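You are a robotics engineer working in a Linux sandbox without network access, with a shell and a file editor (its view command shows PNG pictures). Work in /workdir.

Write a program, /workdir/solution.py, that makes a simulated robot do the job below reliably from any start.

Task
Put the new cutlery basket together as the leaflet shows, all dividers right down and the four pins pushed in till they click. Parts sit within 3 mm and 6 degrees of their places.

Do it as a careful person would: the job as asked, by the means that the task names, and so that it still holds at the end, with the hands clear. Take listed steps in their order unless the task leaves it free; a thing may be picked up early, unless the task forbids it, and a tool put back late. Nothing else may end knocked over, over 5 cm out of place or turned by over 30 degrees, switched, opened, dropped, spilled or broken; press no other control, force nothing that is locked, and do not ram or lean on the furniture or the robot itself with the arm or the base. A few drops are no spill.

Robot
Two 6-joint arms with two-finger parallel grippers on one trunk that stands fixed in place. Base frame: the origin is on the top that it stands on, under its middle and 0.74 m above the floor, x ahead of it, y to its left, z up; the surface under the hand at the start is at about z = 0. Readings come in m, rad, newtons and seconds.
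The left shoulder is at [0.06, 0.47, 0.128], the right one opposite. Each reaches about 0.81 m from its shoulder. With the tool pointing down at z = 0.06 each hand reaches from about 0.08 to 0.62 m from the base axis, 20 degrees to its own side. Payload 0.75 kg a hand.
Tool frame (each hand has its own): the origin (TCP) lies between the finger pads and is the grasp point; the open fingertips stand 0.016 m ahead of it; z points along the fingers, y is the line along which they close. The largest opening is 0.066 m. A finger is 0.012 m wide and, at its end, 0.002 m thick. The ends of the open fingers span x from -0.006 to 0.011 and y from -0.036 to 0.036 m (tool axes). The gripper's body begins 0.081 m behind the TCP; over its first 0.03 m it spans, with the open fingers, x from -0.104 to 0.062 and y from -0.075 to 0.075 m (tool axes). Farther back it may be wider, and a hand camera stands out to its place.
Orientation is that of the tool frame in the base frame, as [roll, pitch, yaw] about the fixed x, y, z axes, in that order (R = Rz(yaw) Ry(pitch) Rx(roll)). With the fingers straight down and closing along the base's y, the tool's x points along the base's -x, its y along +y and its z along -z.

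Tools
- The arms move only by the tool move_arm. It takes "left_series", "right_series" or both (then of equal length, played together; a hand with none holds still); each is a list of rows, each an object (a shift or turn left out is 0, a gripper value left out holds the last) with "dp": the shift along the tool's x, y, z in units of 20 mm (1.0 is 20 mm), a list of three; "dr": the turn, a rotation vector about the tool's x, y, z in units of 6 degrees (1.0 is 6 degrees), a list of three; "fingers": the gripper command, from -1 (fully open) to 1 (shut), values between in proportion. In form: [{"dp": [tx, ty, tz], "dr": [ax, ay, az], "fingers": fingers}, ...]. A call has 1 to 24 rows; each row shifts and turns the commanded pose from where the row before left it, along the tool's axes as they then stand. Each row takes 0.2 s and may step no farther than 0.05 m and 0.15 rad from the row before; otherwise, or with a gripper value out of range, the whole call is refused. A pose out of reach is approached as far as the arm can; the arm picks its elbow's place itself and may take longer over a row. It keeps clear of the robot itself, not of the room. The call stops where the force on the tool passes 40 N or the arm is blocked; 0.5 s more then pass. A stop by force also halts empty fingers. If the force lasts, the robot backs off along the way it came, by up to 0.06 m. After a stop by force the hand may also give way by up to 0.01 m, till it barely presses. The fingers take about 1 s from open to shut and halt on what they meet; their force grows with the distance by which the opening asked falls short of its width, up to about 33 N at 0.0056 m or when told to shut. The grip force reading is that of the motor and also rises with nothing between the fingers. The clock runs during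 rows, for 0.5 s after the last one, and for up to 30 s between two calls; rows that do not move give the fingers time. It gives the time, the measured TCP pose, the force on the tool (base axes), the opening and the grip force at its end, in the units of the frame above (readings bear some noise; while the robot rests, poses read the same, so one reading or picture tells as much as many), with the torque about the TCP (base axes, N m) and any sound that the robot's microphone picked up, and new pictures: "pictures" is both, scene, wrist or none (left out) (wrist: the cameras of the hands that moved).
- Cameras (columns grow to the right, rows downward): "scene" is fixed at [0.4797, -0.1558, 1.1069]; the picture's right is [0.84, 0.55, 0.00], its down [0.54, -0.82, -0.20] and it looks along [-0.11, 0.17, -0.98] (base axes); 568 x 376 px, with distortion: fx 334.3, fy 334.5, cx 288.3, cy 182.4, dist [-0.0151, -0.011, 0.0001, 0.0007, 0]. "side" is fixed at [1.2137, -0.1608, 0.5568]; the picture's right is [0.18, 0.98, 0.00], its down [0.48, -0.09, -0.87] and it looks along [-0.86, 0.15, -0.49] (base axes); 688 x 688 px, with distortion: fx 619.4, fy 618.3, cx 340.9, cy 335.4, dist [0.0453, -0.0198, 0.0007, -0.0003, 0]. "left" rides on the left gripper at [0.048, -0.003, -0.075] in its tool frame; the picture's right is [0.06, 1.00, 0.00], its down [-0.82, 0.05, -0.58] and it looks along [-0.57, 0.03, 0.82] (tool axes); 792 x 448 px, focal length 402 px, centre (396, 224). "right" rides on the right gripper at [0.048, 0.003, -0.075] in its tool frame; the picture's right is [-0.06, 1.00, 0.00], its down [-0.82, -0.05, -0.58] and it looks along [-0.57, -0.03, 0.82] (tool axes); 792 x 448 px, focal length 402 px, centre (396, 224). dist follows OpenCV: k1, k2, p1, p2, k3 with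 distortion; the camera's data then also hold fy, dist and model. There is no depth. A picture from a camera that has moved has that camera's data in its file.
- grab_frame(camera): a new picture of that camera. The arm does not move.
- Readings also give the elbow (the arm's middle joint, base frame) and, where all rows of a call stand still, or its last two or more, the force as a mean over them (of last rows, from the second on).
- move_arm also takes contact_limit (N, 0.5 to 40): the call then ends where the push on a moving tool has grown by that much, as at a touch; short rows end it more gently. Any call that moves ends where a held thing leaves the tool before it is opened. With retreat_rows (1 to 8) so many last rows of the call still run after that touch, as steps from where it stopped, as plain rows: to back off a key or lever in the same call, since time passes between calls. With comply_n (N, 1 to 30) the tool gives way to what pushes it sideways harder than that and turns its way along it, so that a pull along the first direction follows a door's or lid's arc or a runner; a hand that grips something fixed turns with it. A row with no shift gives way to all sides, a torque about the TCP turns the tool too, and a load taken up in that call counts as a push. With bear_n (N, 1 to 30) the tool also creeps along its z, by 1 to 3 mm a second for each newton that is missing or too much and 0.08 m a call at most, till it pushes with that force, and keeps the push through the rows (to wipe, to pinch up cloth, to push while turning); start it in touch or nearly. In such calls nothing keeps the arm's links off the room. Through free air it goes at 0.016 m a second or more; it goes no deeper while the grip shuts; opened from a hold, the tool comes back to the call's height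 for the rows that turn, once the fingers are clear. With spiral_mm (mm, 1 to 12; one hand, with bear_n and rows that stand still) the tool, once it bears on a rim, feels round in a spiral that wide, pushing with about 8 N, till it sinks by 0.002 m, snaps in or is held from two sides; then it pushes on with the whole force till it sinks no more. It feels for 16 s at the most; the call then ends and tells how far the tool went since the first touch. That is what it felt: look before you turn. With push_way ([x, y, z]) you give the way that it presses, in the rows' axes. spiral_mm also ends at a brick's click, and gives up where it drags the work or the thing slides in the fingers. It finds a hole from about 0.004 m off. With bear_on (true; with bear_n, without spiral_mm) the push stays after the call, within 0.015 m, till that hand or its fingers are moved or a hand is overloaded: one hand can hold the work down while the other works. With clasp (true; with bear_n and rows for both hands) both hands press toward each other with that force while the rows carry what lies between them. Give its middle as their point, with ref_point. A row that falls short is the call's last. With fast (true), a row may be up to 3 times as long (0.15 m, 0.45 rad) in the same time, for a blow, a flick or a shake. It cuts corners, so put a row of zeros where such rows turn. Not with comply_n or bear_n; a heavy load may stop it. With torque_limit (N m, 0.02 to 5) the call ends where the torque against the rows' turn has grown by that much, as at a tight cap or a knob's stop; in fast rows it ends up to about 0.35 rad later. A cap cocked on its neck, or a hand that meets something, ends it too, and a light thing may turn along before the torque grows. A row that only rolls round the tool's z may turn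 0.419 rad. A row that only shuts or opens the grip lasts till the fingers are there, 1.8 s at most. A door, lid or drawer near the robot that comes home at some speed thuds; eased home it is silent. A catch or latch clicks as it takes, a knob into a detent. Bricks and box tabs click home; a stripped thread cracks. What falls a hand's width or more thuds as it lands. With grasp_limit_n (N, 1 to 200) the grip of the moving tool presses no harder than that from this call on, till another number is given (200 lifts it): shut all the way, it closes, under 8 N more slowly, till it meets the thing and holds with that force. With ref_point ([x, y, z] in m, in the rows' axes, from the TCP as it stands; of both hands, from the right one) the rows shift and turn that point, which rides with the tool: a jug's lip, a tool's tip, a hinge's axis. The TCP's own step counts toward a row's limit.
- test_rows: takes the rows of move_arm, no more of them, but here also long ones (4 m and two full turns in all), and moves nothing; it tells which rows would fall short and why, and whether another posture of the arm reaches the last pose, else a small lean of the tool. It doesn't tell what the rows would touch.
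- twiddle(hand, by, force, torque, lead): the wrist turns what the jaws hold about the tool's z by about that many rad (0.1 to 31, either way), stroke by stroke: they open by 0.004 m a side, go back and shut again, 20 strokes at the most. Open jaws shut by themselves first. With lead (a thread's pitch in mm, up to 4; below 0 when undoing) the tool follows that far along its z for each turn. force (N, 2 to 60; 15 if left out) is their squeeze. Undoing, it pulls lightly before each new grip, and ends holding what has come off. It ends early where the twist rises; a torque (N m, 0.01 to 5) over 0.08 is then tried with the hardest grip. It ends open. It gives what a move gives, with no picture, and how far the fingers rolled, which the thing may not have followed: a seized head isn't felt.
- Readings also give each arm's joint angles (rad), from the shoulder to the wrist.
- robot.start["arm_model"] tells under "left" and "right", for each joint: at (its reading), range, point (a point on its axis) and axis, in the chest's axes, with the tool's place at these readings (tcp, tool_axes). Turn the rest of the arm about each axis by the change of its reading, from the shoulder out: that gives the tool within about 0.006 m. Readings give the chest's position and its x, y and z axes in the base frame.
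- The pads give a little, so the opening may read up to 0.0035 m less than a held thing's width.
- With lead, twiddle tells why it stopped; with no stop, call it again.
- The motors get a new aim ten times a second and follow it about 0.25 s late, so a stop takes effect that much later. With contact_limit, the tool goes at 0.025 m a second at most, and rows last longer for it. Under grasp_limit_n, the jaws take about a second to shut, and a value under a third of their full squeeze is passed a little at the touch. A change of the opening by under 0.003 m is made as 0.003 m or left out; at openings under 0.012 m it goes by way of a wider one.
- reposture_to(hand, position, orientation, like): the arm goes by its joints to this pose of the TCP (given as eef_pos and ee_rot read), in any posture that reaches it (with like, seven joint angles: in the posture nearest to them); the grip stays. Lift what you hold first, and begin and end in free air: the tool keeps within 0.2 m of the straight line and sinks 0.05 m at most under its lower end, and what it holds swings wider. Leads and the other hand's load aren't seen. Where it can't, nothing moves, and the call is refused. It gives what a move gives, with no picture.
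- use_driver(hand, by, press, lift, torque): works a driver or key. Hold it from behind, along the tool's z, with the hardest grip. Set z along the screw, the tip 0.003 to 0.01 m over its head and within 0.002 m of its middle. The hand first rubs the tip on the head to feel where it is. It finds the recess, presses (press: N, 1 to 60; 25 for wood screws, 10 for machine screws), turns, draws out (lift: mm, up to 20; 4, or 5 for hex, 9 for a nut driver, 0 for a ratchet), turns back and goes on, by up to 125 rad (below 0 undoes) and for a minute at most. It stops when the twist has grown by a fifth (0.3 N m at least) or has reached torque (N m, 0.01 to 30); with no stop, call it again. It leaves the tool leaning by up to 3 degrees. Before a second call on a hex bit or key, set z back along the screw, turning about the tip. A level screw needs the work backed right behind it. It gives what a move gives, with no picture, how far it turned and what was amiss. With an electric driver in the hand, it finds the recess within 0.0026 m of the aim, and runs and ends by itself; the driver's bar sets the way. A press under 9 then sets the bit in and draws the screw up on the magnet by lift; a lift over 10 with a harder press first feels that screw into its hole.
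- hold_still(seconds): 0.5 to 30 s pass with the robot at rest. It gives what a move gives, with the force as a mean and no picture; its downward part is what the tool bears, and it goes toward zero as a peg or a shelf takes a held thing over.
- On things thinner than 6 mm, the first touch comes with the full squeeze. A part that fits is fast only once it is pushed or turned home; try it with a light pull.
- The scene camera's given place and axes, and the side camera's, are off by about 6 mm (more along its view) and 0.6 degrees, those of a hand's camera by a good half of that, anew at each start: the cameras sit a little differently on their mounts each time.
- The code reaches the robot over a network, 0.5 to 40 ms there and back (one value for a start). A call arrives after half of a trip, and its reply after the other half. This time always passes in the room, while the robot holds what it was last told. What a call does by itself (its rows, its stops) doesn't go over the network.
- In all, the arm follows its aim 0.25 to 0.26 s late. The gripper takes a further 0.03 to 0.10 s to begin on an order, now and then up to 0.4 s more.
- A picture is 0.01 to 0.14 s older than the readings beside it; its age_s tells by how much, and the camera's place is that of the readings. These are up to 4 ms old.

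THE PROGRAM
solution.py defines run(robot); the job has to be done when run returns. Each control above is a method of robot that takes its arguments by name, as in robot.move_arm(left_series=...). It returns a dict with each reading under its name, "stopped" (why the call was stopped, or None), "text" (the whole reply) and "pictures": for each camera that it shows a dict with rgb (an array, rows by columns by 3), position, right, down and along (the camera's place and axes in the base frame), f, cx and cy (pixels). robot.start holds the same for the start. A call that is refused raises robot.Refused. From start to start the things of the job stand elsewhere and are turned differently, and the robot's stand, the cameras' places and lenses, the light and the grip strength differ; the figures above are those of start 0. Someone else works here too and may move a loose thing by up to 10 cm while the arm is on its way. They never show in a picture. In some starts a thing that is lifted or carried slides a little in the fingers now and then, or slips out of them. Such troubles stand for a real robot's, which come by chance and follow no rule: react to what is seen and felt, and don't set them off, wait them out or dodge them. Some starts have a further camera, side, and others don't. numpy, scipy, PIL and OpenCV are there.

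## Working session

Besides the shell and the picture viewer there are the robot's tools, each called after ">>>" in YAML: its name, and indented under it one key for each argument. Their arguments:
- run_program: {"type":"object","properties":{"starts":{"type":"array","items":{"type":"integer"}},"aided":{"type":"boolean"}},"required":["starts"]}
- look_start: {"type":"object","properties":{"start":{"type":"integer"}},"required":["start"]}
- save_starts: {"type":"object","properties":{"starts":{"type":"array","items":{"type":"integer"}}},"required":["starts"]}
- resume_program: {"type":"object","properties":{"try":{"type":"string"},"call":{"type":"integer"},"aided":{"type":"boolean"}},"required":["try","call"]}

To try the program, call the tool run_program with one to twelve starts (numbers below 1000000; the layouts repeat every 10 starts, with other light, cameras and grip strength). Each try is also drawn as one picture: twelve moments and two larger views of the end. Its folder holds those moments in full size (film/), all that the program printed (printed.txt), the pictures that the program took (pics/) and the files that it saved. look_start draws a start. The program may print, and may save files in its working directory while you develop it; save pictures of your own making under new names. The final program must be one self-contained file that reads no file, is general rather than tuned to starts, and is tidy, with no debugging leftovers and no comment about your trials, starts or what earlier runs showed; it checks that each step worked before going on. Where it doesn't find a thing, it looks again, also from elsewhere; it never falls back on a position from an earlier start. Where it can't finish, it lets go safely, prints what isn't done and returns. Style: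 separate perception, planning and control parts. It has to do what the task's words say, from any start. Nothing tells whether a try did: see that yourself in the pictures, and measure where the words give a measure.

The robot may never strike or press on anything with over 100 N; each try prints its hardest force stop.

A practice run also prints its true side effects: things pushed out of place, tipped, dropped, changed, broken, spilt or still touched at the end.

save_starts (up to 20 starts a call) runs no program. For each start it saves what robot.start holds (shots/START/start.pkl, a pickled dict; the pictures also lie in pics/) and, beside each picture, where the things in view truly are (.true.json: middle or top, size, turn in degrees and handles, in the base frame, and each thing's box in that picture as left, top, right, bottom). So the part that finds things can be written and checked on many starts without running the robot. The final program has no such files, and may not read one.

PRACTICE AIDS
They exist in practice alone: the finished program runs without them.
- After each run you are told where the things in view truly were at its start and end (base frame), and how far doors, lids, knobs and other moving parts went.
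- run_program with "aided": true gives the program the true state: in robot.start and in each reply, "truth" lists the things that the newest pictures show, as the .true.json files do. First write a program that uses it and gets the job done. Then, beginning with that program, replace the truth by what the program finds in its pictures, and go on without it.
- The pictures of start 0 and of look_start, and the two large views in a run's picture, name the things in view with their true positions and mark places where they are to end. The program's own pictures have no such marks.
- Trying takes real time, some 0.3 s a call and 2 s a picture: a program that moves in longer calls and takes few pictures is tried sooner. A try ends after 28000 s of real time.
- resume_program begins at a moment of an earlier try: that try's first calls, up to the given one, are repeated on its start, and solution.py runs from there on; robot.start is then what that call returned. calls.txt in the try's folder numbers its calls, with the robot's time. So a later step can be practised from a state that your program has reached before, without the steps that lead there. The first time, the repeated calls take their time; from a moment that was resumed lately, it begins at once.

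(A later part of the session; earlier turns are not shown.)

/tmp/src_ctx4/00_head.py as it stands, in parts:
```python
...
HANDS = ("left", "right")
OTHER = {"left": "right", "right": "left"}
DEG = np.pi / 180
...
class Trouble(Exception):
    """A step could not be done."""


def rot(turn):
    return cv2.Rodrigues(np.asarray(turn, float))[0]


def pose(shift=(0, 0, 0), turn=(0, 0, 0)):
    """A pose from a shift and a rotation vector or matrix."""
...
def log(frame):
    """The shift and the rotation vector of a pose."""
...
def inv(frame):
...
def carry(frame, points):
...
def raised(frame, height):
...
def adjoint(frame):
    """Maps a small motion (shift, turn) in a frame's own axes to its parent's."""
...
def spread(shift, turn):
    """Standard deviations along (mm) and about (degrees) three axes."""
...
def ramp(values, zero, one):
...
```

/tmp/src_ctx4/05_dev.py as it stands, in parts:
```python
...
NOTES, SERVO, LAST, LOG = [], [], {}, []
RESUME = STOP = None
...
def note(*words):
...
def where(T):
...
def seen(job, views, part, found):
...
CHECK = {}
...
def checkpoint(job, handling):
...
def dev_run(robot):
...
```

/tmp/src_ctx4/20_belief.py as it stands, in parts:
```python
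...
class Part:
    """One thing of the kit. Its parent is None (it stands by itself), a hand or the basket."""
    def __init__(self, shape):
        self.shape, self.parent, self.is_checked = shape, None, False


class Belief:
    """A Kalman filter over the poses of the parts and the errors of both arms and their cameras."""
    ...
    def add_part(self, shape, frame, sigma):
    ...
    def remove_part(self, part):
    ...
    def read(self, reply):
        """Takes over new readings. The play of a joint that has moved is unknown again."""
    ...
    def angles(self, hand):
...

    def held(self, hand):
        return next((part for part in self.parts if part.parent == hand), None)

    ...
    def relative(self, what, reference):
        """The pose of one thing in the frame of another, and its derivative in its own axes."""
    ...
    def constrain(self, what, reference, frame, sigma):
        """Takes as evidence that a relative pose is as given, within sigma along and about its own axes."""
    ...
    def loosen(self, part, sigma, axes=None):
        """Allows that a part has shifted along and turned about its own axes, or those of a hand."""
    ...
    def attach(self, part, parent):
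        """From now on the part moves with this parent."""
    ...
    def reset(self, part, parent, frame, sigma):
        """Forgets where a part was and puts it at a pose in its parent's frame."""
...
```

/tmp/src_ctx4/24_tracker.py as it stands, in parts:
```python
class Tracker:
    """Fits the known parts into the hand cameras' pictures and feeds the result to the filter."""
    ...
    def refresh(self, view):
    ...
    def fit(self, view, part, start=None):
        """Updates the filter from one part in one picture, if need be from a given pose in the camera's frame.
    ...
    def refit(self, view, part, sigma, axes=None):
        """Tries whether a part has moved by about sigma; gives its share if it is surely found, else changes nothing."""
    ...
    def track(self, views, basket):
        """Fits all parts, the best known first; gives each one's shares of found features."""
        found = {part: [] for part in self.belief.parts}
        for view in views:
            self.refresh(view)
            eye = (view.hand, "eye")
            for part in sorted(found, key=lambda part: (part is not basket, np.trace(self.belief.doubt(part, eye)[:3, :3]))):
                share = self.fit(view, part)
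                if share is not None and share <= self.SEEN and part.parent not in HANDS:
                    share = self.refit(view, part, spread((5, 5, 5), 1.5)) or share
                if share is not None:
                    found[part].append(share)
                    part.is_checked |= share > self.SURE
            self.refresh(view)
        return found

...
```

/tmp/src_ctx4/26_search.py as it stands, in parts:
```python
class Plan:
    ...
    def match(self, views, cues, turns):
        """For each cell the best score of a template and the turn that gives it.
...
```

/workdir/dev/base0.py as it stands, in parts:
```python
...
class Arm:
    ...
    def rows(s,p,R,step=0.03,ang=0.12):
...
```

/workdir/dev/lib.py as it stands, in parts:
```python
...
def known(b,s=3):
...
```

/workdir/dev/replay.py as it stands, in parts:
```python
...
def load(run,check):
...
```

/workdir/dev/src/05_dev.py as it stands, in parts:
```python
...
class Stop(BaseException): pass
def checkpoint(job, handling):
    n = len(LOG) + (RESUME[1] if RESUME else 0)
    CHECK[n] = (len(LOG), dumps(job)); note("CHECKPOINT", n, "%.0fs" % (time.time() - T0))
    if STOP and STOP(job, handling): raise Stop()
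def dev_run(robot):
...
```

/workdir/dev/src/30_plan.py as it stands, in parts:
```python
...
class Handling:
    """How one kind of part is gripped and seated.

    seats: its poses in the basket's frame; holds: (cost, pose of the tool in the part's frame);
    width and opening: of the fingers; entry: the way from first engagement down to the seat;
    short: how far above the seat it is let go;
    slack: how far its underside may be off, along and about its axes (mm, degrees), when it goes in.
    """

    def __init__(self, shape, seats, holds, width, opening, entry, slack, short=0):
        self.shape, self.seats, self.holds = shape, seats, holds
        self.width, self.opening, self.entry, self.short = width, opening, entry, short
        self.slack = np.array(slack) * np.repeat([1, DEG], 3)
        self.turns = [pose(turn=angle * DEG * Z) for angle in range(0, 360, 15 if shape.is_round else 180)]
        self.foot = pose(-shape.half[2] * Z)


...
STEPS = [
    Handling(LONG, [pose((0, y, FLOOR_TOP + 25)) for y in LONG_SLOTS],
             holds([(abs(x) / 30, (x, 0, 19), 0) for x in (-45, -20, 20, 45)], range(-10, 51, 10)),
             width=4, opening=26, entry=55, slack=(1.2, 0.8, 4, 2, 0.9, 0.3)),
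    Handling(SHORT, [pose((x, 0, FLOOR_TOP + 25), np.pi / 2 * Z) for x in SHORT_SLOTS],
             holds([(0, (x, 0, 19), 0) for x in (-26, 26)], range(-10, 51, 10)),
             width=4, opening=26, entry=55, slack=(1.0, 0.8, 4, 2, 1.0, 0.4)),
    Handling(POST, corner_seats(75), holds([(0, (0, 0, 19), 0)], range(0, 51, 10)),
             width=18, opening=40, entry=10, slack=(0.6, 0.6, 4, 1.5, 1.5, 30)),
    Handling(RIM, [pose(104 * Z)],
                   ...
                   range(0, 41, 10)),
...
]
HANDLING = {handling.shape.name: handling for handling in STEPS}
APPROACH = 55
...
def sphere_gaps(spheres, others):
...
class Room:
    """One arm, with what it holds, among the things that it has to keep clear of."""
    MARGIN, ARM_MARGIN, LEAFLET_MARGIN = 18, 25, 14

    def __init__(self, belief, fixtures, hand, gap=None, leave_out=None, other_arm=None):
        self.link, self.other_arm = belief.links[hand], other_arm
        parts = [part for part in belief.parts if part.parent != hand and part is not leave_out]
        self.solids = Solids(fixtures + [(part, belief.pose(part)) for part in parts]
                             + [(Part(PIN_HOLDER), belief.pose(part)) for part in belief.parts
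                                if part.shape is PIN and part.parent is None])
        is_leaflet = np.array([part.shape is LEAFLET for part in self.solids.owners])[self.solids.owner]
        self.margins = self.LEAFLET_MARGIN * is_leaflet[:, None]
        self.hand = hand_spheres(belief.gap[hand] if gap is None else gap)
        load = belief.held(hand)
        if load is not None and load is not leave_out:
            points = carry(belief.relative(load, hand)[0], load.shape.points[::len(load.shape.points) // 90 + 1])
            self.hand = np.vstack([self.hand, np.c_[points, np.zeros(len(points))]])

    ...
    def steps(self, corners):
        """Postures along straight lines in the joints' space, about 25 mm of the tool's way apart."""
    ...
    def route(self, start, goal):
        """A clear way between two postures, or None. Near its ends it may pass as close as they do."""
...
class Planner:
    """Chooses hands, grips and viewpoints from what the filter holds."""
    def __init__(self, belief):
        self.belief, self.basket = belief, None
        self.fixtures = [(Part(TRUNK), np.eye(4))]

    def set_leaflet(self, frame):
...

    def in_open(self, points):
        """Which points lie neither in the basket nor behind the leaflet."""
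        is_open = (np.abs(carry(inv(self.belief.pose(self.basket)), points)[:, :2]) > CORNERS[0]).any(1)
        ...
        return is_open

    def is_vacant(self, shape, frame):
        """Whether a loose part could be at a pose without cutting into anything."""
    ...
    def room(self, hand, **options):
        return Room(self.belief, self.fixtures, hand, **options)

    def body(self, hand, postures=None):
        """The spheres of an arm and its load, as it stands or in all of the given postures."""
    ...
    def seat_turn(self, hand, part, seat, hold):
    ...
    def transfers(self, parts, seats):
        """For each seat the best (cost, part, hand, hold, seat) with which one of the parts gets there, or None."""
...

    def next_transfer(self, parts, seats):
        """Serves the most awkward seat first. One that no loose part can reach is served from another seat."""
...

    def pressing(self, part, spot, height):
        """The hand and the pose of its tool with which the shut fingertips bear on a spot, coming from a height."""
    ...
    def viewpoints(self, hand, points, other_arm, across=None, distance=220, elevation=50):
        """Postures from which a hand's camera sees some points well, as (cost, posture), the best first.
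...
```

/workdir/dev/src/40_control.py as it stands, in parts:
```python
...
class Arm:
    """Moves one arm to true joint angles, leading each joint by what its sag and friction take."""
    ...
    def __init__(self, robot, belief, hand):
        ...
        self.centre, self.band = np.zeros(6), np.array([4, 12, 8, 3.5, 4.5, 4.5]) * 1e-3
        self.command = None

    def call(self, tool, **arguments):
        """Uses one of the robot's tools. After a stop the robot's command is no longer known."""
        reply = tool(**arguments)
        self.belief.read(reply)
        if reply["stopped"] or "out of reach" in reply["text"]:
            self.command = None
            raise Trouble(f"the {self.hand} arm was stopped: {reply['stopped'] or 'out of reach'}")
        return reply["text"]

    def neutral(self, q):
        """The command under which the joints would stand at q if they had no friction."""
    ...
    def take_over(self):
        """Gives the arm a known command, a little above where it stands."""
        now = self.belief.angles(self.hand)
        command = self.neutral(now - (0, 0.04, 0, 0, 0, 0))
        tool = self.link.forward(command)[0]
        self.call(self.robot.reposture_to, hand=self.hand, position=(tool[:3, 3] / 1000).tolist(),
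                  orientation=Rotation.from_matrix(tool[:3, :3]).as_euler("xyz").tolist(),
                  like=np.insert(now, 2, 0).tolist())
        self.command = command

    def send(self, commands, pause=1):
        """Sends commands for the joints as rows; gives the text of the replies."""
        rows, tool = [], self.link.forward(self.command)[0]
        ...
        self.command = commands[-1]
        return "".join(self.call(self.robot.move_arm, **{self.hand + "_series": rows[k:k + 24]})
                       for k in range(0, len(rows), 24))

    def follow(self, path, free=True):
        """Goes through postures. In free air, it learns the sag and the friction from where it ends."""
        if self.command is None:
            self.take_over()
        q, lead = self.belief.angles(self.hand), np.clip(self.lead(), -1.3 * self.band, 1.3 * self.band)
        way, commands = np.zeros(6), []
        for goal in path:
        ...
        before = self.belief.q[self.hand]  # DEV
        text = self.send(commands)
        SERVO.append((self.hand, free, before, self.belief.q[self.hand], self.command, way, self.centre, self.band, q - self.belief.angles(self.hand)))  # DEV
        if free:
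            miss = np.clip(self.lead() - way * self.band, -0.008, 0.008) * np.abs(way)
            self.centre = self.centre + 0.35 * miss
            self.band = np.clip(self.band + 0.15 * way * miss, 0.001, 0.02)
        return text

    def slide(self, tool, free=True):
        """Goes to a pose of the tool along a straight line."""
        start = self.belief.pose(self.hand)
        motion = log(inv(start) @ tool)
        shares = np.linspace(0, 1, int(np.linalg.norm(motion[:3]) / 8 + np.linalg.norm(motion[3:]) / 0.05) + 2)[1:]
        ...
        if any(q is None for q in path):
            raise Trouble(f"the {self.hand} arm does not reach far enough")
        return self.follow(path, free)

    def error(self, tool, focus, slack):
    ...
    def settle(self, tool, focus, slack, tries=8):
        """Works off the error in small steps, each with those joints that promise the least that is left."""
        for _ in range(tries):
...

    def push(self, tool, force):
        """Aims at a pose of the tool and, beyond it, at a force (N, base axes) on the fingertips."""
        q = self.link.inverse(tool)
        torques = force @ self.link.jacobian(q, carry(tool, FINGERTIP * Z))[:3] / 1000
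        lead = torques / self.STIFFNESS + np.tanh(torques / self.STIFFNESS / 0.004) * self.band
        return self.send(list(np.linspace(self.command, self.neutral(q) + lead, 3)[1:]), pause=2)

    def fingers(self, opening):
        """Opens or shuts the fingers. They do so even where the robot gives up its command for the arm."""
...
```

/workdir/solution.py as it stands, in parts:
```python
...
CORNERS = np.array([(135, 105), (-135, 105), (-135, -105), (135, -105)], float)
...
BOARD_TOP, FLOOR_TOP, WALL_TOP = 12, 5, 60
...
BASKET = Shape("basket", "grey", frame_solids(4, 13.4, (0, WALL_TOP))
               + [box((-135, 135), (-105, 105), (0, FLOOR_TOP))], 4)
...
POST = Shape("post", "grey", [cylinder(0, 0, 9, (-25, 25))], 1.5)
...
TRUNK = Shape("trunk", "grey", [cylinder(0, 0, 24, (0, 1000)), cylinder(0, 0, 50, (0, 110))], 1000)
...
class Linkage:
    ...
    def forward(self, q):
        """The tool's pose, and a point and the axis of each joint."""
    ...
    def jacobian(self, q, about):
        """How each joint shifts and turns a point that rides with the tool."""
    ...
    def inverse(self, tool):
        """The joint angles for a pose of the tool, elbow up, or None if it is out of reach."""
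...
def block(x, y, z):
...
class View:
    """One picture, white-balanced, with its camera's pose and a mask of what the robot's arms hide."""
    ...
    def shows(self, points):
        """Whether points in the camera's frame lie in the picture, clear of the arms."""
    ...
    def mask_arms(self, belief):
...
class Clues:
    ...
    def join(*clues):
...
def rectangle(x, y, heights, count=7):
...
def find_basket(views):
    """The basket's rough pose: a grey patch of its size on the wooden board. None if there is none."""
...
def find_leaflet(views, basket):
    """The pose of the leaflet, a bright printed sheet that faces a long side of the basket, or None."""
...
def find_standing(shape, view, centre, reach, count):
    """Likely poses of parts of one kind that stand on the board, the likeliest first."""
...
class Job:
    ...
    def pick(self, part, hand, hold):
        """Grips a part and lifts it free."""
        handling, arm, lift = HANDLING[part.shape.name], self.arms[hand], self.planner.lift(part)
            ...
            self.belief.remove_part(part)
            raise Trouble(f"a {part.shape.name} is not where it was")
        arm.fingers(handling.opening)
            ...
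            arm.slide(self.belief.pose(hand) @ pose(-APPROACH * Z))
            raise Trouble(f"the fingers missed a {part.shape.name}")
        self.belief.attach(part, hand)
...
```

```bash
cd /workdir; python3 - <<'E'
p='dev/src/40_control.py';s=open(p).read()
s=s.replace('''        self.command = None

    def call(self, tool, **arguments):
        """Uses one of the robot's tools. After a stop the robot's command is no longer known."""
        reply = tool(**arguments)
        self.belief.read(reply)
        if reply["stopped"] or "out of reach" in reply["text"]:
            self.command = None
            raise Trouble(f"the {self.hand} arm was stopped: {reply['stopped'] or 'out of reach'}")
        return reply["text"]
''','''        self.command, self.clicks = None, 0

    def call(self, tool, **arguments):
        """Uses one of the robot's tools. After a stop the robot's command is no longer known."""
        try:
            reply = tool(**arguments)
        except self.robot.Refused as refusal:
            self.command = None
            raise Trouble(f"the {self.hand} arm refused: {refusal}") from refusal
        self.belief.read(reply)
        self.clicks += any(sound in str(reply.get("heard")) for sound in ("snap", "click"))
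        if reply["stopped"] or "out of reach" in reply["text"]:
            self.command = None
            raise Trouble(f"the {self.hand} arm was stopped: {reply['stopped'] or 'out of reach'}")
        if "arm leant on" in reply["text"]:
            raise Brushed(f"the {self.hand} arm brushed against something")
''')
s=s.replace('''        """Gives the arm a known command, a little above where it stands."""
        now = self.belief.angles(self.hand)
        command = self.neutral(now - (0, 0.04, 0, 0, 0, 0))
        tool = self.link.forward(command)[0]
        self.call(self.robot.reposture_to, hand=self.hand, position=(tool[:3, 3] / 1000).tolist(),
                  orientation=Rotation.from_matrix(tool[:3, :3]).as_euler("xyz").tolist(),
                  like=np.insert(now, 2, 0).tolist())
        self.command = command
''','''        """Gives the arm a known command, a little above where it stands, unless it has one."""
        if self.command is None:
            now = self.belief.angles(self.hand)
            self.command = self.neutral(now - (0, 0.04, 0, 0, 0, 0))
            tool = self.link.forward(self.command)[0]
            with contextlib.suppress(Trouble):
                self.call(self.robot.reposture_to, hand=self.hand, position=(tool[:3, 3] / 1000).tolist(),
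                          orientation=Rotation.from_matrix(tool[:3, :3]).as_euler("xyz").tolist(),
                          like=np.insert(now, 2, 0).tolist())
        if self.command is None:
            self.command = self.belief.q[self.hand]
''')
s=s.replace('''"""Sends commands for the joints as rows; gives the text of the replies."""''','''"""Sends commands for the joints as rows."""''')
s=s.replace('''        return "".join(self.call(self.robot.move_arm, **{self.hand + "_series": rows[k:k + 24]})
                       for k in range(0, len(rows), 24))
''','''        for first in range(0, len(rows), 24):
            self.call(self.robot.move_arm, **{self.hand + "_series": rows[first:first + 24]})
''')
s=s.replace('''        if self.command is None:
            self.take_over()
        q, lead =''','''        self.take_over()
        q, lead =''')
s=s.replace("        text = self.send(commands)\n","        self.send(commands)\n")
s=s.replace('''            self.centre = self.centre + 0.35 * miss
''','''            self.centre = np.clip(self.centre + 0.35 * miss, -0.025, 0.025)
''').replace('''0.001, 0.02)
        return text
''','''0.001, 0.02)
''')
s=s.replace('''        """Goes to a pose of the tool along a straight line."""
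''','''        """Goes to a pose of the tool along a straight line."""
        self.take_over()
''').replace("        return self.follow(path, free)\n","        self.follow(path, free)\n")
s=s.replace("        return self.send(list(np.linspace(self.command","        self.send(list(np.linspace(self.command")
s=s.replace('''        q = self.link.inverse(tool)
        torques = force''','''        self.take_over()
        q = self.link.inverse(tool)
        torques = force''')
s+='''

    def grips(self, width):
        """Whether the fingers stand as they do on a thing of that width."""
        return max(width - 4.5, 1) < self.belief.gap[self.hand] < width + 2.5


class Crew:
    """Moves both arms along planned routes, each clear of the other."""

    def __init__(self, robot, belief, planner):
        self.belief, self.planner = belief, planner
        self.arms = {hand: Arm(robot, belief, hand) for hand in HANDS}

    def move(self, hand, goal):
        """Takes an arm to a posture, round the other arm."""
        if np.abs(goal - self.belief.angles(hand)).max() < 0.01:
            return
        self.arms[hand].take_over()
        path = self.planner.room(hand, other_arm=self.planner.body(OTHER[hand])).route(self.belief.angles(hand), goal)
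        if path is None:
            raise Trouble(f"there is no clear way for the {hand} arm")
        note("  move", hand, len(path), where(self.belief.links[hand].forward(goal)[0]))  # DEV
        self.arms[hand].follow(path)

    def rest(self, hand):
        """Draws an arm back and up, then swings it away from the work."""
        rest = self.planner.rest(hand)
        with contextlib.suppress(Trouble):
            self.move(hand, np.r_[self.belief.angles(hand)[0], rest[1:]])
        self.move(hand, rest)

    def go(self, hand, *tools):
        """Takes the tool to the first pose, with the other arm out of the way of all."""
        room, postures = self.planner.room(hand), [self.belief.links[hand].inverse(tool) for tool in tools]
        if any(q is None for q in postures):
            raise Trouble(f"the {hand} arm does not reach far enough")
        sweep = self.planner.body(hand, room.steps([self.belief.angles(hand), *postures])[1:])
        if sphere_gaps(sweep, self.planner.body(OTHER[hand])).min() < Room.ARM_MARGIN + 10:
            self.move(OTHER[hand], self.planner.rest(OTHER[hand]))
        self.move(hand, postures[0])

    def watch(self, hands, points, onward=(), **wishes):
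        """Aims the camera of one of the hands at some points; gives that hand, or None.

        onward: postures that the other arm is going to take.
        """
        options = []
        for hand in hands:
            other = self.planner.body(OTHER[hand], [self.belief.angles(OTHER[hand]), *onward])
            options += [(cost, hand, q) for cost, q in self.planner.viewpoints(hand, points, other, **wishes)[:3]]
        for cost, hand, q in sorted(options, key=lambda option: option[0]):
            note("  watch", hand, round(cost, 1))  # DEV
            with contextlib.suppress(Trouble):
                self.move(hand, q)
                return hand
        return None
'''
s=s.replace("\n\n\n    def grips","\n\n    def grips")
open(p,'w').write(s)

p='dev/src/00_head.py';s=open(p).read()
s=s.replace('''    """A step could not be done."""
''','''    """A step could not be done."""


class Brushed(Trouble):
    """An arm's links have touched something."""
''');open(p,'w').write(s)

p='dev/src/20_belief.py';s=open(p).read()
s=s.replace('''        self.shape, self.parent, self.is_checked = shape, None, False
''','''        self.shape, self.parent = shape, None
        self.is_checked = False  # the last look found it where it is believed to be
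        self.has_clicked, self.presses = False, 0
''')
s=s.replace('''    def held(self, hand):''','''    def of_shape(self, shape):
        return [part for part in self.parts if part.shape is shape]

    def corners(self, part, frame=None):
        """The corners of a box round a part, where it is or at a given pose."""
        return carry(self.pose(part) if frame is None else frame, block(*[(-half, half) for half in part.shape.half]))

    def held(self, hand):''')
open(p,'w').write(s)

p='dev/src/24_tracker.py';s=open(p).read()
s=s.replace("share <= self.SEEN and part.parent not in HANDS:","share <= self.SEEN and part.parent is None:")
open(p,'w').write(s)

p='dev/src/30_plan.py';s=open(p).read()
s=s.replace('''    short: how far above the seat it is let go;
''','''    short: how far above the seat it is let go, to be pressed home until it clicks;
''')
s=s.replace("    MARGIN, ARM_MARGIN, LEAFLET_MARGIN = 18, 25, 14\n","    MARGIN, ARM_MARGIN = 18, 25\n")
s=s.replace("def __init__(self, belief, fixtures, hand, gap=None,","def __init__(self, belief, fixtures, leaflet_margin, hand, gap=None,")
s=s.replace("self.margins = self.LEAFLET_MARGIN * is_leaflet","self.margins = leaflet_margin * is_leaflet")
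s=s.replace("        self.fixtures = [(Part(TRUNK), np.eye(4))]\n","        self.fixtures, self.leaflet_margin = [(Part(TRUNK), np.eye(4))], 14\n")
s=s.replace("Room(self.belief, self.fixtures, hand, **options)","Room(self.belief, self.fixtures, self.leaflet_margin, hand, **options)")
a=s.index("    def next_transfer(");b=s.index("    def pressing(")
s=s[:a]+'''    def next_transfer(self, loose, movable, seats):
        """Serves the most awkward seat first. One that no loose part can reach is served from another seat."""
        direct = self.transfers(loose, seats)
        beyond = [seat for seat, transfer in zip(seats, direct) if transfer is None]
        relays = self.transfers(movable, beyond) if beyond and movable else []
        options = list(filter(None, relays)) or list(filter(None, direct))
        if not options:
            raise Trouble(f"no arm can bring a {loose[0].shape.name} to its place")
        return max(options, key=lambda transfer: transfer[0])[1:]

'''+s[b:]
s=s.replace('''    def in_open(self, points):''','''    def excess(self, part, seat):
        """How far the highest and the lowest corner of a part stand above where a seat would have them."""
        frame = self.belief.relative(part, self.basket)[0]
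        heights = frame[2, 3] - seat[2, 3] + block(*[(-half, half) for half in part.shape.half[:2]], [0]) @ frame[2, :3]
        return heights.max(), heights.min()

    def height(self, part, seat):
        return np.mean(self.excess(part, seat))

    def occupant(self, handling, seat):
        """The part that stands in a seat, right down or not, or None."""
        for part in self.belief.of_shape(handling.shape):
            frame = self.belief.relative(part, self.basket)[0]
            if (part.parent is self.basket and np.hypot(*(frame - seat)[:2, 3]) < 6
                    and self.excess(part, seat)[1] < handling.entry - 2):
                return part
        return None

    def in_open(self, points):''')
open(p,'w').write(s)
E
cat > dev/src/45_scout.py <<'E'
# ======================================================================================
# The job
# ======================================================================================

class Scout:
    """Takes pictures from suitable places, to find the kit and to keep the filter up to date."""
    RANGE = 480
    VIEWPOINTS = ((280, 65), (200, 45), (240, 75), (310, 45))  # distance and elevation

    def __init__(self, robot, belief, planner, crew):
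        self.robot, self.belief, self.planner, self.crew = robot, belief, planner, crew
        self.tracker, self.scene_shift = Tracker(belief), np.eye(4)

    def view(self, camera):
        view = View(self.robot.grab_frame(camera=camera)["pictures"][camera], camera if camera in HANDS else None)
        if camera == "scene":
            view.frame = self.scene_shift @ view.frame
        view.mask_arms(self.belief)
        return view

    def see(self, part, hands, wider=None, axes=None):
        """Updates the filter from new pictures and tells whether they show a part, if need be in a wider range."""
        basket, views = self.planner.basket, [self.view(hand) for hand in hands if hand]
        found = self.tracker.track(views, basket)
        if wider is not None and max(found[part], default=0) <= Tracker.SEEN:
            found[part] = [self.tracker.refit(view, part, wider, axes) or 0 for view in views]
        shares = [share for other in found if basket in (other, other.parent) for share in found[other]]
        basket.is_checked = max(shares, default=1) > 0.35
        part.is_checked = max(found[part], default=0) > Tracker.SEEN
        seen(self, views, part, found)  # DEV
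        return part.is_checked

    def inspect(self, part):
        """Looks for a part from several places near where it should be; tells whether it is there."""
        for distance, elevation in self.VIEWPOINTS[:3]:
            hand = self.crew.watch(HANDS, self.belief.corners(part), distance=distance, elevation=elevation)
            if hand and self.see(part, [hand], spread(12, 6)):
                return True
        return False

    def overview(self):
        """The basket's rough pose and the leaflet's, from the scene camera or else with all the others."""
        views = []
        for cameras in (["scene"], self.robot.start["pictures"]):
            views += [self.view(camera) for camera in cameras]
            basket = find_basket(views)
            leaflet = None if basket is None else find_leaflet(views, basket)
            if leaflet is not None:
                break
        if basket is None:
            raise Trouble("the basket was not found")
        return basket, leaflet

    def lock_on(self, hand):
        """Ties a hand's camera to the basket."""
        basket = self.planner.basket
        for distance, elevation in self.VIEWPOINTS:
            floor = carry(self.belief.pose(basket), rectangle(100, 70, [FLOOR_TOP + 2], 2))
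            if (self.crew.watch([hand], floor, distance=distance + 30, elevation=elevation + 5)
                    and self.tracker.lock_on(self.view(hand), basket)):
                return
        raise Trouble(f"the {hand} camera does not make out the basket")

    def survey(self):
        """Finds the basket and the leaflet."""
        for hand in HANDS:
            self.crew.rest(hand)
        rough, leaflet = self.overview()
        self.planner.set_leaflet(leaflet)
        sigma = spread((15, 15, 0.5), (0.1, 0.1, 3))
        if self.planner.basket is None:
            self.planner.basket = self.belief.add_part(BASKET, rough, sigma)
        else:
            if abs(log(inv(rough) @ self.belief.pose(self.planner.basket))[5]) > np.pi / 2:
                rough = rough @ pose(turn=np.pi * Z)
            self.belief.reset(self.planner.basket, None, rough, sigma)
        self.planner.basket.is_checked = False
        for hand in HANDS:
            self.lock_on(hand)
            self.crew.move(hand, self.planner.rest(hand))
        shift = pose(self.belief.pose(self.planner.basket)[:3, 3] - rough[:3, 3])
        self.scene_shift = shift @ self.scene_shift
        self.planner.set_leaflet(None if leaflet is None else shift @ leaflet)

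    def missing(self):
        return [step.shape for step in STEPS if len(self.belief.of_shape(step.shape)) < len(step.seats)]

    def add_found(self, view):
        """Adds the missing parts that a view shows. Those from the distant scene camera remain to be checked."""
        for shape in self.missing():
            for frame in find_standing(shape, view, self.belief.pose(self.planner.basket)[:3, 3], self.RANGE, 6):
                if shape in self.missing() and self.planner.is_vacant(shape, frame):
                    part = self.belief.add_part(shape, frame, spread((8, 8, 6 if shape is POST else 0.5), (0.3, 0.3, 2)))
                    part.is_checked = bool(view.hand) and (self.tracker.fit(view, part) or 0) > Tracker.SURE
                    note(" add", shape.name, where(self.belief.pose(part)), part.is_checked)  # DEV
                    if view.hand and not part.is_checked:
                        self.belief.remove_part(part)

    def find(self, near):
        """Looks for the missing parts: where the scene camera suggests them, then ever farther from a point."""
        basket, doubts = self.planner.basket, collections.Counter()
        self.add_found(self.view("scene"))
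        line = np.arange(-self.RANGE, self.RANGE + 1, 40)
        unseen = carry(self.belief.pose(basket), block(line, line[np.abs(line) < 280], [40]))
        unseen = unseen[self.planner.in_open(unseen)]
        for _ in range(25):
            part = next((part for part in self.belief.parts if not part.is_checked and part is not basket), None)
            if part is not None:
                points = self.belief.corners(part)
            elif self.missing() and len(unseen):
                unseen = unseen[np.argsort(np.linalg.norm(unseen - near, axis=1))]
                close = np.linalg.norm(unseen - unseen[0], axis=1) < 70
                points, unseen = unseen[close], unseen[~close]
            else:
                break
            distance, elevation = self.VIEWPOINTS[doubts[part]]
            hand = self.crew.watch(HANDS, points, distance=distance, elevation=elevation)
            if hand:
                view = self.view(hand)
                found = self.tracker.track([view], basket)  # DEV
                seen(self, [view], part or basket, found)  # DEV
                if False:  # DEV
                    pass  # DEV
                self.add_found(view)
                local = carry(inv(view.frame), unseen)
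                unseen = unseen[~view.shows(local) | (local[:, 2] > 350)]
            if part is not None and not part.is_checked:
                doubts[part] += 1
                if doubts[part] == 2:
                    self.belief.remove_part(part)
E
python3 - <<'E'
p='/workdir/dev/src/45_scout.py';s=open(p).read()
s=s.replace('''                found = self.tracker.track([view], basket)  # DEV
                seen(self, [view], part or basket, found)  # DEV
                if False:  # DEV
                    pass  # DEV
''','''                self.tracker.track([view], basket)
                seen(self, [view], part or basket, LAST["found"])  # DEV
''');open(p,'w').write(s)
p='/workdir/dev/src/24_tracker.py';s=open(p).read()
s=s.replace("            self.refresh(view)\n        return found","            self.refresh(view)\n        LAST[\"found\"] = found  # DEV\n        return found");open(p,'w').write(s)
E
cat > dev/src/50_job.py <<'E'
class Insertion:
    """Brings the part in a hand to its seat, lowers it in and lets go, while the other hand's camera looks on."""
    HOVER, ATTEMPTS = 6, 6
    CARRIED, MOVED, TOUCHED = spread((2, 0.3, 2), (1, 3, 0.5)), spread((0.3, 0.1, 0.3), (0.1, 0.3, 0.1)), \
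        spread((1, 0.3, 1), (1, 2, 0.5))  # how far the part may have shifted in the fingers

    def __init__(self, job, hand, part, seat):
        self.belief, self.planner, self.crew, self.scout = job.belief, job.planner, job.crew, job.scout
        self.hand, self.part, self.arm = hand, part, job.crew.arms[hand]
        self.handling, self.observer = HANDLING[part.shape.name], None
        self.seat = seat @ self.planner.seat_turn(hand, part, seat, self.belief.relative(hand, part)[0])[1]
        self.first = self.belief.relative(hand, part)[0]  # DEV

    def place(self, height):
        """The pose of the part at a height above its seat."""
        return raised(self.belief.pose(self.planner.basket) @ self.seat, height)

    def tool(self, height):
        return self.place(height) @ self.belief.relative(self.hand, self.part)[0]

    def posture(self, height, aside=np.zeros(3)):
        q = self.arm.link.inverse(pose(aside) @ self.tool(height))
        if q is None:
            raise Trouble(f"the {self.hand} arm does not reach far enough")
        return q

    def height(self):
        return self.planner.height(self.part, self.seat)

    def nod(self, height):
        """The turn of the shoulder alone that lowers every corner of the part by at least a height."""
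        q = self.posture(self.handling.entry)
        corners = self.belief.corners(self.part, self.place(self.handling.entry))
        return np.eye(6)[1] * height / min(abs(self.arm.link.jacobian(q, point)[2, 1]) for point in corners)

    def observe(self, across):
        """Sets the other hand's camera to see the part's entry, and a level direction from the side."""
        corners = self.belief.corners(self.part, self.place(self.handling.entry + self.HOVER))
        self.observer = self.crew.watch([OTHER[self.hand]], corners, [self.posture(self.handling.short)], across=across,
                                        elevation=40, distance=200 if self.part.shape.is_round else 280)

    def line_of_sight(self, hand):
        return self.belief.pose(self.part)[:3, 3] - self.belief.pose((hand, "eye"))[:3, 3]

    def look(self, slip):
        """Measures where the part is in the fingers and over the basket."""
        if not self.arm.grips(self.handling.width):
            raise Trouble(f"a {self.part.shape.name} has slipped out of the fingers")
        self.belief.loosen(self.part, slip, self.hand)
        if not self.scout.see(self.part, (self.observer, self.hand), spread((8, 0.5, 8), (1, 10, 1)), self.hand):
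            self.observe(self.line_of_sight(self.observer or self.hand))
            if not self.scout.see(self.part, (self.observer, self.hand), spread((15, 1, 15), (2, 25, 2)), self.hand):
                raise Trouble(f"the {self.part.shape.name} in the fingers is not to be seen")
        if not self.planner.basket.is_checked:
            raise Trouble("the basket is not where it was")
        note("   off", log(inv(self.seat) @ self.belief.relative(self.part, self.planner.basket)[0]) / spread(1, 1), round(self.doubt(), 1), "hold", log(inv(self.first) @ self.belief.relative(self.hand, self.part)[0]) / spread(1, 1))  # DEV

    def doubt(self):
        """How unsure it is where the part's underside is, sideways and in slacks."""
        at_foot = adjoint(inv(self.handling.foot))[:2] / self.handling.slack[:2, None]
        return np.sqrt(np.linalg.eigvalsh(at_foot @ self.belief.doubt(self.part, self.planner.basket) @ at_foot.T)[-1])

    def align(self, aside):
        """Sets the part just above its entry, so that a nod of the shoulder takes it in."""
        slack, may_move = self.handling.slack, True
        for number in range(6):
            hover = self.arm.link.forward(self.posture(self.handling.entry - 1, aside) - self.nod(self.HOVER + 1))[0]
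            focus = self.belief.relative(self.part, self.hand)[0] @ self.handling.foot
            error = np.linalg.norm(self.arm.error(hover, focus, slack))
            if number and may_move and self.doubt() > 0.8:
                may_move = False
                self.observe(self.line_of_sight(self.observer or self.hand))
            elif number and error < 1.2:
                return
            else:
                if error > 4:
                    self.arm.slide(hover)
                if self.arm.settle(hover, focus, slack) < 1.5 and number and error < 2.5:
                    return
            self.look(self.MOVED)

    def enter(self):
        """Nods the part in and tells whether it has gone in."""
        self.arm.follow([self.belief.angles(self.hand) + self.nod(self.height() - self.handling.entry + 7)], free=False)
        note("   entered", round(self.height() - self.handling.entry, 1))  # DEV
        self.belief.loosen(self.planner.basket, spread((0.5, 0.5, 0.1), (0.05, 0.05, 0.1)))
        self.look(self.TOUCHED)
        return self.planner.excess(self.part, self.seat)[0] < self.handling.entry - 2

    def lower(self):
        """Slides the part down until it is deep enough or goes no farther."""
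        while (before := self.height()) > self.handling.short + 0.5:
            step = min(12, before - self.handling.short + 3)
            self.arm.slide(self.tool(before - step), free=False)
            note("   lowered", round(self.height(), 1), LAST[self.hand + "_force"])  # DEV
            if before - self.height() < 0.3 * step:
                return

    def release(self):
        part, basket, fall = self.part, self.planner.basket, min(self.height(), 10)
        self.belief.attach(part, basket)
        part.is_checked = False
        self.arm.fingers(self.handling.width + 14)
        self.belief.loosen(part, spread((1, 1, 2 + abs(fall)), 1 + part.shape.is_round))
        self.belief.loosen(basket, spread((1, 1, 0.1), (0.05, 0.05, 0.3)))
        self.arm.slide(self.belief.pose(self.hand) @ pose(-APPROACH * Z))
        self.arm.fingers(Arm.FULL_OPENING)
        self.scout.see(part, (self.observer, self.hand), spread((5, 5, 10 + abs(self.height())), 5))
        note("  seated", log(inv(self.seat) @ self.belief.relative(part, basket)[0]) / spread(1, 1))  # DEV

    def run(self):
        entry = self.handling.entry
        self.crew.go(self.hand, self.tool(entry + 25), self.tool(self.handling.short))
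        self.observe(self.line_of_sight(self.hand) if self.part.shape.is_round else self.place(0)[:3, 0])
        self.look(self.CARRIED)
        for attempt in range(self.ATTEMPTS):
            self.align(rot(2.4 * attempt * Z) @ X * (attempt > 1) * 0.4 * attempt)
            if self.enter():
                break
            self.arm.slide(raised(self.belief.pose(self.hand), entry + self.HOVER + 4 - self.height()), free=False)
            self.observe(self.line_of_sight(self.observer or self.hand))
            self.look(self.TOUCHED)
        else:
            raise Trouble(f"a {self.part.shape.name} does not go in")
        try:
            self.lower()
        except Trouble:
            if self.height() > entry - 4:
                raise
        self.release()


class Job:
    """Picks, seats, presses and checks the parts in the leaflet's order."""
    GRIP_SLACK = spread((2.0, 1.3, 2.0), (1.5, 2.5, 1.2))
    RIGHT_DOWN, TOLERANCE = 1.5, 3
    MOST_FORCE, MOST_PRESSES, MOST_TROUBLES = 31, 6, 8

    def __init__(self, robot):
        self.belief = Belief(robot.start)
        self.planner = Planner(self.belief)
        self.crew = Crew(robot, self.belief, self.planner)
        self.scout = Scout(robot, self.belief, self.planner, self.crew)
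        self.origin = self.goal = self.last_seen = None

    def lose(self, part):
        """Forgets a part, to be sought from where it was last."""
        self.last_seen = self.belief.pose(part)[:3, 3]
        self.belief.remove_part(part)

    def pick(self, part, hand, hold):
        """Grips a part and lifts it free."""
        handling, arm, lift = HANDLING[part.shape.name], self.crew.arms[hand], self.planner.lift(part)

        def grip(back=0):
            return self.belief.pose(part) @ hold @ pose(-back * Z)

        self.crew.go(hand, grip(APPROACH), grip(), raised(grip(), lift))
        arm.fingers(Arm.FULL_OPENING)
        if not self.scout.see(part, [hand], spread((10, 10, 1), (1, 1, 5))):
            if not self.scout.inspect(part):
                self.lose(part)
                raise Trouble(f"a {part.shape.name} is not where it was")
            self.crew.go(hand, grip(APPROACH), grip(), raised(grip(), lift))
        arm.fingers(handling.opening)
        if np.linalg.norm(arm.error(grip(APPROACH), np.eye(4), self.GRIP_SLACK)) > 5:
            arm.slide(grip(APPROACH))
        arm.slide(grip())
        arm.settle(grip(), np.eye(4), self.GRIP_SLACK, 4)
        self.scout.see(part, [hand])
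        arm.settle(grip(), np.eye(4), self.GRIP_SLACK, 5)
        arm.fingers(0)
        note("  gripped", round(self.belief.gap[hand], 1), log(inv(hold) @ self.belief.relative(hand, part)[0]) / spread(1, 1))  # DEV
        if not arm.grips(handling.width):
            arm.fingers(handling.opening)
            arm.slide(self.belief.pose(hand) @ pose(-APPROACH * Z))
            raise Trouble(f"the fingers missed a {part.shape.name}")
        self.origin, part.is_checked = self.belief.pose(part), True
        self.belief.attach(part, hand)
        self.belief.loosen(part, spread((0.7, 2, 0.7), (2, 1, 2)), hand)
        self.belief.constrain(hand, part, hold, spread((1e3, 0.3, 1e3), (0.3, 1e3, 0.3)))
        arm.slide(raised(self.belief.pose(hand), lift), free=False)

    def press(self, part, seat):
        """Pushes a part's highest spot down with the shut fingertips. Later presses also lean it to one side."""
        handling, basket = HANDLING[part.shape.name], self.planner.basket
        spot = max(handling.spots, key=lambda point: carry(self.belief.pose(part), point)[2])
        seat = min((seat @ turn for turn in handling.turns),
                   key=lambda turned: np.linalg.norm(turned - self.belief.relative(part, basket)[0]))
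        planned, start = carry(self.belief.pose(basket) @ seat, spot), self.planner.excess(part, seat)[0]
        sideways = rot(2.4 * part.presses * Z) @ X * 3 * (part.presses > 1)
        part.presses += 1
        hand, tool = self.planner.pressing(part, planned, start)
        arm, tip = self.crew.arms[hand], pose(carry(inv(tool), planned))
        note("  press", hand, "tilt", round(np.arccos(-tool[2, 2]) / DEG))  # DEV
        self.crew.go(hand, raised(tool, start + APPROACH), tool)
        self.scout.see(part, [hand])
        arm.fingers(0)
        home = carry(self.belief.pose(basket) @ seat, spot)
        way = carry(self.belief.pose(part), spot) - home

        def line(height):
            """From the spot's home to where it passes a height; a leaning pin comes upright on the way."""
            return np.r_[way[:2] * ramp(height, 10, max(way[2], 11)), height]

        def aim(shift):
            return pose(home + shift - planned) @ tool

        arm.slide(aim(line(way[2] + 4)))
        arm.settle(aim(line(way[2] + 4)), tip, spread((1.2, 1.2, 3), 4))
        force, clicks, now, trim = 2, arm.clicks, line(way[2] + 4), np.zeros(3)
        with contextlib.suppress(Trouble):
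            while arm.clicks == clicks and (handling.short or now[2] > 0.3):
                before, goal = now[2], max(now[2] - 8, -1)
                if force + before - goal > self.MOST_FORCE:
                    break
                arm.push(aim(line(goal) + trim), sideways - force * Z)
                now = (self.belief.pose(hand) @ tip)[:3, 3] - home
                note("   push", round(force), now, LAST[hand + "_force"])  # DEV
                drift = now - line(now[2])
                trim -= 0.7 * (drift - np.clip(drift, -1.5, 1.5))
                force += np.clip(0.6 * (now[2] - goal), 0, 3) + 1.5 * (before - now[2] < 1)
                if now[2] < -5:
                    break
        part.has_clicked, part.is_checked = arm.clicks > clicks, False
        if part.shape.is_round:
            self.belief.reset(part, basket, raised(seat, np.clip(now[2], 0, way[2])), spread((1, 1, 2), 1))
        else:
            self.belief.loosen(part, spread((1, 1, start), (1, 3, 0.5)))
        self.belief.loosen(basket, spread((1, 1, 0.1), (0.05, 0.05, 0.3)))
        arm.slide(raised(self.belief.pose(hand), APPROACH), free=False)
        arm.fingers(Arm.FULL_OPENING)
        self.scout.see(part, [hand], spread((3, 3, 6 + start / 2), 3))
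        note("  pressed", way, np.array(self.planner.excess(part, seat)))  # DEV

    def is_home(self, part, seat, tolerance):
        """Whether a part is right down in its seat and, if it is one that clicks, has clicked."""
        if HANDLING[part.shape.name].short:
            return part.has_clicked and self.planner.height(part, seat) < 2 * self.TOLERANCE
        return self.planner.excess(part, seat)[0] < tolerance

    def advance(self, handling):
        """Does the next thing that a step of the leaflet needs; tells whether there was any."""
        basket, parts = self.planner.basket, self.belief.of_shape(handling.shape)
        if basket is None or not (basket.is_checked or self.scout.inspect(basket)):
            self.scout.survey()
            return True
        for part in parts:
            if part.parent in HANDS:
                Insertion(self, part.parent, part, self.goal).run()
                return True
            if part.parent is basket and not part.is_checked and not self.scout.inspect(part):
                self.lose(part)
                raise Trouble(f"a {part.shape.name} is not where it was put")
        occupants = [self.planner.occupant(handling, seat) for seat in handling.seats]
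        for part, seat in zip(occupants, handling.seats):
            if part and not self.is_home(part, seat, self.TOLERANCE if part.presses else self.RIGHT_DOWN):
                if part.presses < self.MOST_PRESSES:
                    self.press(part, seat)
                    return True
                if not handling.short:
                    raise Trouble(f"a {part.shape.name} does not go right down")
        seats = [seat for part, seat in zip(occupants, handling.seats) if part is None]
        if not seats:
            return False
        if len(parts) < len(handling.seats):
            self.scout.find(self.belief.pose(basket)[:3, 3] if self.last_seen is None else self.last_seen)
        loose = [part for part in self.belief.of_shape(handling.shape) if part not in occupants]
        if not loose:
            raise Trouble(f"a {handling.shape.name} was not found")
        movable = [] if handling.short else list(filter(None, occupants))
        part, hand, hold, self.goal = self.planner.next_transfer(loose, movable, seats)
        note(part.shape.name, hand, where(self.belief.pose(part)), "->", self.goal[:2, 3], "tilt", round(np.arccos(-hold[2, 2]) / DEG))  # DEV
        self.pick(part, hand, hold)
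        return True

    def recover(self):
        """Raises both hands clear of the work, and forgets a part that they have lost."""
        for hand, arm in self.crew.arms.items():
            part = self.belief.held(hand)
            if part and not arm.grips(HANDLING[part.shape.name].width):
                self.lose(part)
            with contextlib.suppress(Trouble):
                if self.belief.pose(hand)[2, 3] < 220:
                    arm.slide(raised(self.belief.pose(hand), 30), free=False)
        for hand, arm in self.crew.arms.items():
            with contextlib.suppress(Trouble):
                self.crew.rest(hand)
                if not self.belief.held(hand):
                    arm.fingers(Arm.FULL_OPENING)

    def build(self, handling):
        """Does one step of the leaflet, trying again what goes wrong; tells whether it is done."""
        troubles = 0
        for _ in range(60):
            checkpoint(self, handling)  # DEV
            try:
                if not self.advance(handling):
                    return True
            except Trouble as trouble:
                print(f"Trouble: {trouble}.")
                note("TROUBLE", trouble)  # DEV
                troubles += 1
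                self.planner.leaflet_margin += 6 * isinstance(trouble, Brushed)
                self.recover()
                if troubles == self.MOST_TROUBLES:
                    break
        return False

    def put_back(self, hand):
        """Sets a part that cannot be seated down where it was taken from."""
        part, arm = self.belief.held(hand), self.crew.arms[hand]
        handling, tool = HANDLING[part.shape.name], self.origin @ self.belief.relative(hand, part)[0]
        self.crew.go(hand, raised(tool, handling.entry + 15), tool)
        arm.settle(raised(tool, handling.entry + 15), np.eye(4), self.GRIP_SLACK / 2)
        arm.slide(tool, free=False)
        self.belief.attach(part, None)
        arm.fingers(handling.opening)
        arm.slide(self.belief.pose(hand) @ pose(-APPROACH * Z))

    def unfinished(self):
        """How many parts of each kind are not home."""
        return {step.shape.name: sum(
            self.planner.basket is None or not (part := self.planner.occupant(step, seat))
            or not self.is_home(part, seat, self.TOLERANCE) for seat in step.seats) for step in STEPS}

    def work(self):
        for handling in STEPS:
            if not self.build(handling):
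                break
        for hand in filter(self.belief.held, HANDS):
            with contextlib.suppress(Trouble):
                self.put_back(hand)
        self.recover()
        left = [f"{count} x {name}" for name, count in self.unfinished().items() if count]
        print("Not in place: " + ", ".join(left) + "." if left else "The basket is put together; all four pins clicked.")


def run(robot):
    return dev_run(robot)  # DEV
    Job(robot).work()
E
python3 - <<'E'
p='/workdir/dev/src/40_control.py';s=open(p).read()
s=s.replace('''        """Works off the error in small steps, each with those joints that promise the least that is left."""''','''        """Works off the error in small steps, each with those joints that promise the least; gives what is left."""''')
s=s.replace('''  # DEV

    def push(''','''  # DEV
        return np.linalg.norm(self.error(tool, focus, slack))

    def push(''')
open(p,'w').write(s)
p='/workdir/dev/src/30_plan.py';s=open(p).read()
s=s.replace("def __init__(self, shape, seats, holds, width, opening, entry, slack, short=0):","def __init__(self, shape, seats, holds, spots, width, opening, entry, slack, short=0):")
s=s.replace("        self.width, self.opening, self.entry, self.short","        self.spots = [np.r_[spot, shape.half[2]] for spot in spots]\n        self.width, self.opening, self.entry, self.short")
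s=s.replace("    width and opening: of the fingers;","    spots: where its top may be pressed; width and opening: of the fingers;\n   ")
s=s.replace("             width=4, opening=26, entry=55, slack=(1.2","             spots=[(-98, 0), (98, 0)], width=4, opening=26, entry=55, slack=(1.2")
s=s.replace("             width=4, opening=26, entry=55, slack=(1.0","             spots=[(-76, 0), (76, 0)], width=4, opening=26, entry=55, slack=(1.0")
s=s.replace("             width=18,","             spots=[(0, 0)], width=18,").replace("             width=6,","             spots=CORNERS, width=6,").replace("             width=20,","             spots=[(0, 0)], width=20,")
open(p,'w').write(s)
p='/workdir/dev/src/05_dev.py';s=open(p).read()
s=s.replace("def checkpoint(job, handling):\n    n = len(LOG) + (RESUME[1] if RESUME else 0)\n","def checkpoint(job, handling):\n    n = len(LOG) + (RESUME[1] if RESUME else 0)\n    if n in CHECK: return\n")
open(p,'w').write(s)
E
python3 dev/build.py; python3 -m pyflakes solution.py 2>/dev/null | head; python3 -c "import ast;ast.parse(open('solution.py').read())"; sed -n '/^class Handling/,/^APPROACH/p' solution.py
```

```text
class Handling:
    """How one kind of part is gripped and seated.

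    seats: its poses in the basket's frame; holds: (cost, pose of the tool in the part's frame);
    spots: where its top may be pressed; width and opening: of the fingers;
    entry: the way from first engagement down to the seat;
    short: how far above the seat it is let go, to be pressed home until it clicks;
    slack: how far its underside may be off, along and about its axes (mm, degrees), when it goes in.
    """

    def __init__(self, shape, seats, holds, spots, width, opening, entry, slack, short=0):
        self.shape, self.seats, self.holds = shape, seats, holds
        self.spots = [np.r_[spot, shape.half[2]] for spot in spots]
        self.width, self.opening, self.entry, self.short = width, opening, entry, short
        self.slack = np.array(slack) * np.repeat([1, DEG], 3)
        self.turns = [pose(turn=angle * DEG * Z) for angle in range(0, 360, 15 if shape.is_round else 180)]
        self.foot = pose(-shape.half[2] * Z)


def holds(places, tilts):
    """Ways to hold a part from rows of cost, grasp point and heading; leaning costs extra."""
    return [(cost + (tilt / 35) ** 2, pose(point, leaning(yaw * DEG, tilt * DEG)))
            for cost, point, yaw in places for tilt in tilts]


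def corner_seats(height):
    return [pose((*corner, height)) for corner in CORNERS]


STEPS = [
    Handling(LONG, [pose((0, y, FLOOR_TOP + 25)) for y in LONG_SLOTS],
             holds([(abs(x) / 30, (x, 0, 19), 0) for x in (-45, -20, 20, 45)], range(-10, 51, 10)),
             spots=[(-98, 0), (98, 0)], width=4, opening=26, entry=55, slack=(1.2, 0.8, 4, 2, 0.9, 0.3)),
    Handling(SHORT, [pose((x, 0, FLOOR_TOP + 25), np.pi / 2 * Z) for x in SHORT_SLOTS],
             holds([(0, (x, 0, 19), 0) for x in (-26, 26)], range(-10, 51, 10)),
             spots=[(-76, 0), (76, 0)], width=4, opening=26, entry=55, slack=(1.0, 0.8, 4, 2, 1.0, 0.4)),
    Handling(POST, corner_seats(75), holds([(0, (0, 0, 19), 0)], range(0, 51, 10)),
             spots=[(0, 0)], width=18, opening=40, entry=10, slack=(0.6, 0.6, 4, 1.5, 1.5, 30)),
    Handling(RIM, [pose(104 * Z)],
             holds([(0, (0, 105, 11), yaw) for yaw in (0, 180)] + [(1, (135, 0, 11), yaw) for yaw in (90, 270)],
                   range(0, 41, 10)),
             spots=CORNERS, width=6, opening=28, entry=6, slack=(0.7, 0.7, 4, 0.7, 0.6, 0.25)),
    Handling(PIN, corner_seats(82), holds([(0, (0, 0, 39), 0)], range(0, 81, 10)),
             spots=[(0, 0)], width=20, opening=40, entry=76, slack=(0.9, 0.9, 4, 1.2, 1.2, 30), short=52),
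]
HANDLING = {handling.shape.name: handling for handling in STEPS}
APPROACH = 55
```

```bash
cd /workdir; python3 - <<'E'
p='/workdir/dev/src/50_job.py';s=open(p).read()
s=s.replace("part.has_clicked, part.is_checked = arm.clicks > clicks, False","part.has_clicked |= arm.clicks > clicks")
s=s.replace("""        self.belief.loosen(basket, spread((1, 1, 0.1), (0.05, 0.05, 0.3)))
        arm.slide(raised(self.belief.pose(hand), APPROACH), free=False)""","""        self.belief.loosen(basket, spread((1, 1, 0.1), (0.05, 0.05, 0.3)))
        part.is_checked = False
        arm.slide(raised(self.belief.pose(hand), APPROACH), free=False)""")
open(p,'w').write(s)
E
cat > dev/sum.py <<'E'
"""short summary of runs: python3 dev/sum.py 14 15"""
import sys,glob,re
for n in sys.argv[1:]:
    d=glob.glob('/workdir/runs/%03d_*'%int(n))[0];L=open(d+'/notes.txt').read().split('\n');print('==',d[-16:])
    line=''
    for l in L:
        w=l.split(None,1)
        if len(w)<2: continue
        t=w[1]
        if re.match(r'(long|short|post|rim|pin).* (left|right) .*->',t):
            if line: print(line)
            m=re.match(r'(\w\w).* (l|r)(?:eft|ight) \((-?\d+),(-?\d+).*\[\s*(-?\d+)\S*\s+(-?\d+).*tilt (\d+)',t);line='%s %s %s %s,%s>%s,%s t%s '%((w[0],)+m.groups())
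        elif t.startswith('entered'): line+=' e'+t.split()[1]
        elif t.startswith('off'): line+='.'
        elif t.startswith('seated'): line+=' S'+re.sub(r'\s+',' ',t[7:])
        elif t.startswith('press '): line+=' P'+t[6]+t.split()[-1]
        elif t.startswith('push'): f=t.split()[1]
        elif t.startswith('pressed'): line+=' f'+f+' '+re.sub(r'\s+',' ',t[t.rindex('['):])
        elif 'TROUBLE' in t or ('!!' in t and 'snap' not in t) or 'Error' in t: line+='\n    '+w[0]+' '+t[:170]+'\n   '
    print(line)
E
python3 dev/build.py
```

```text
(no output)
```

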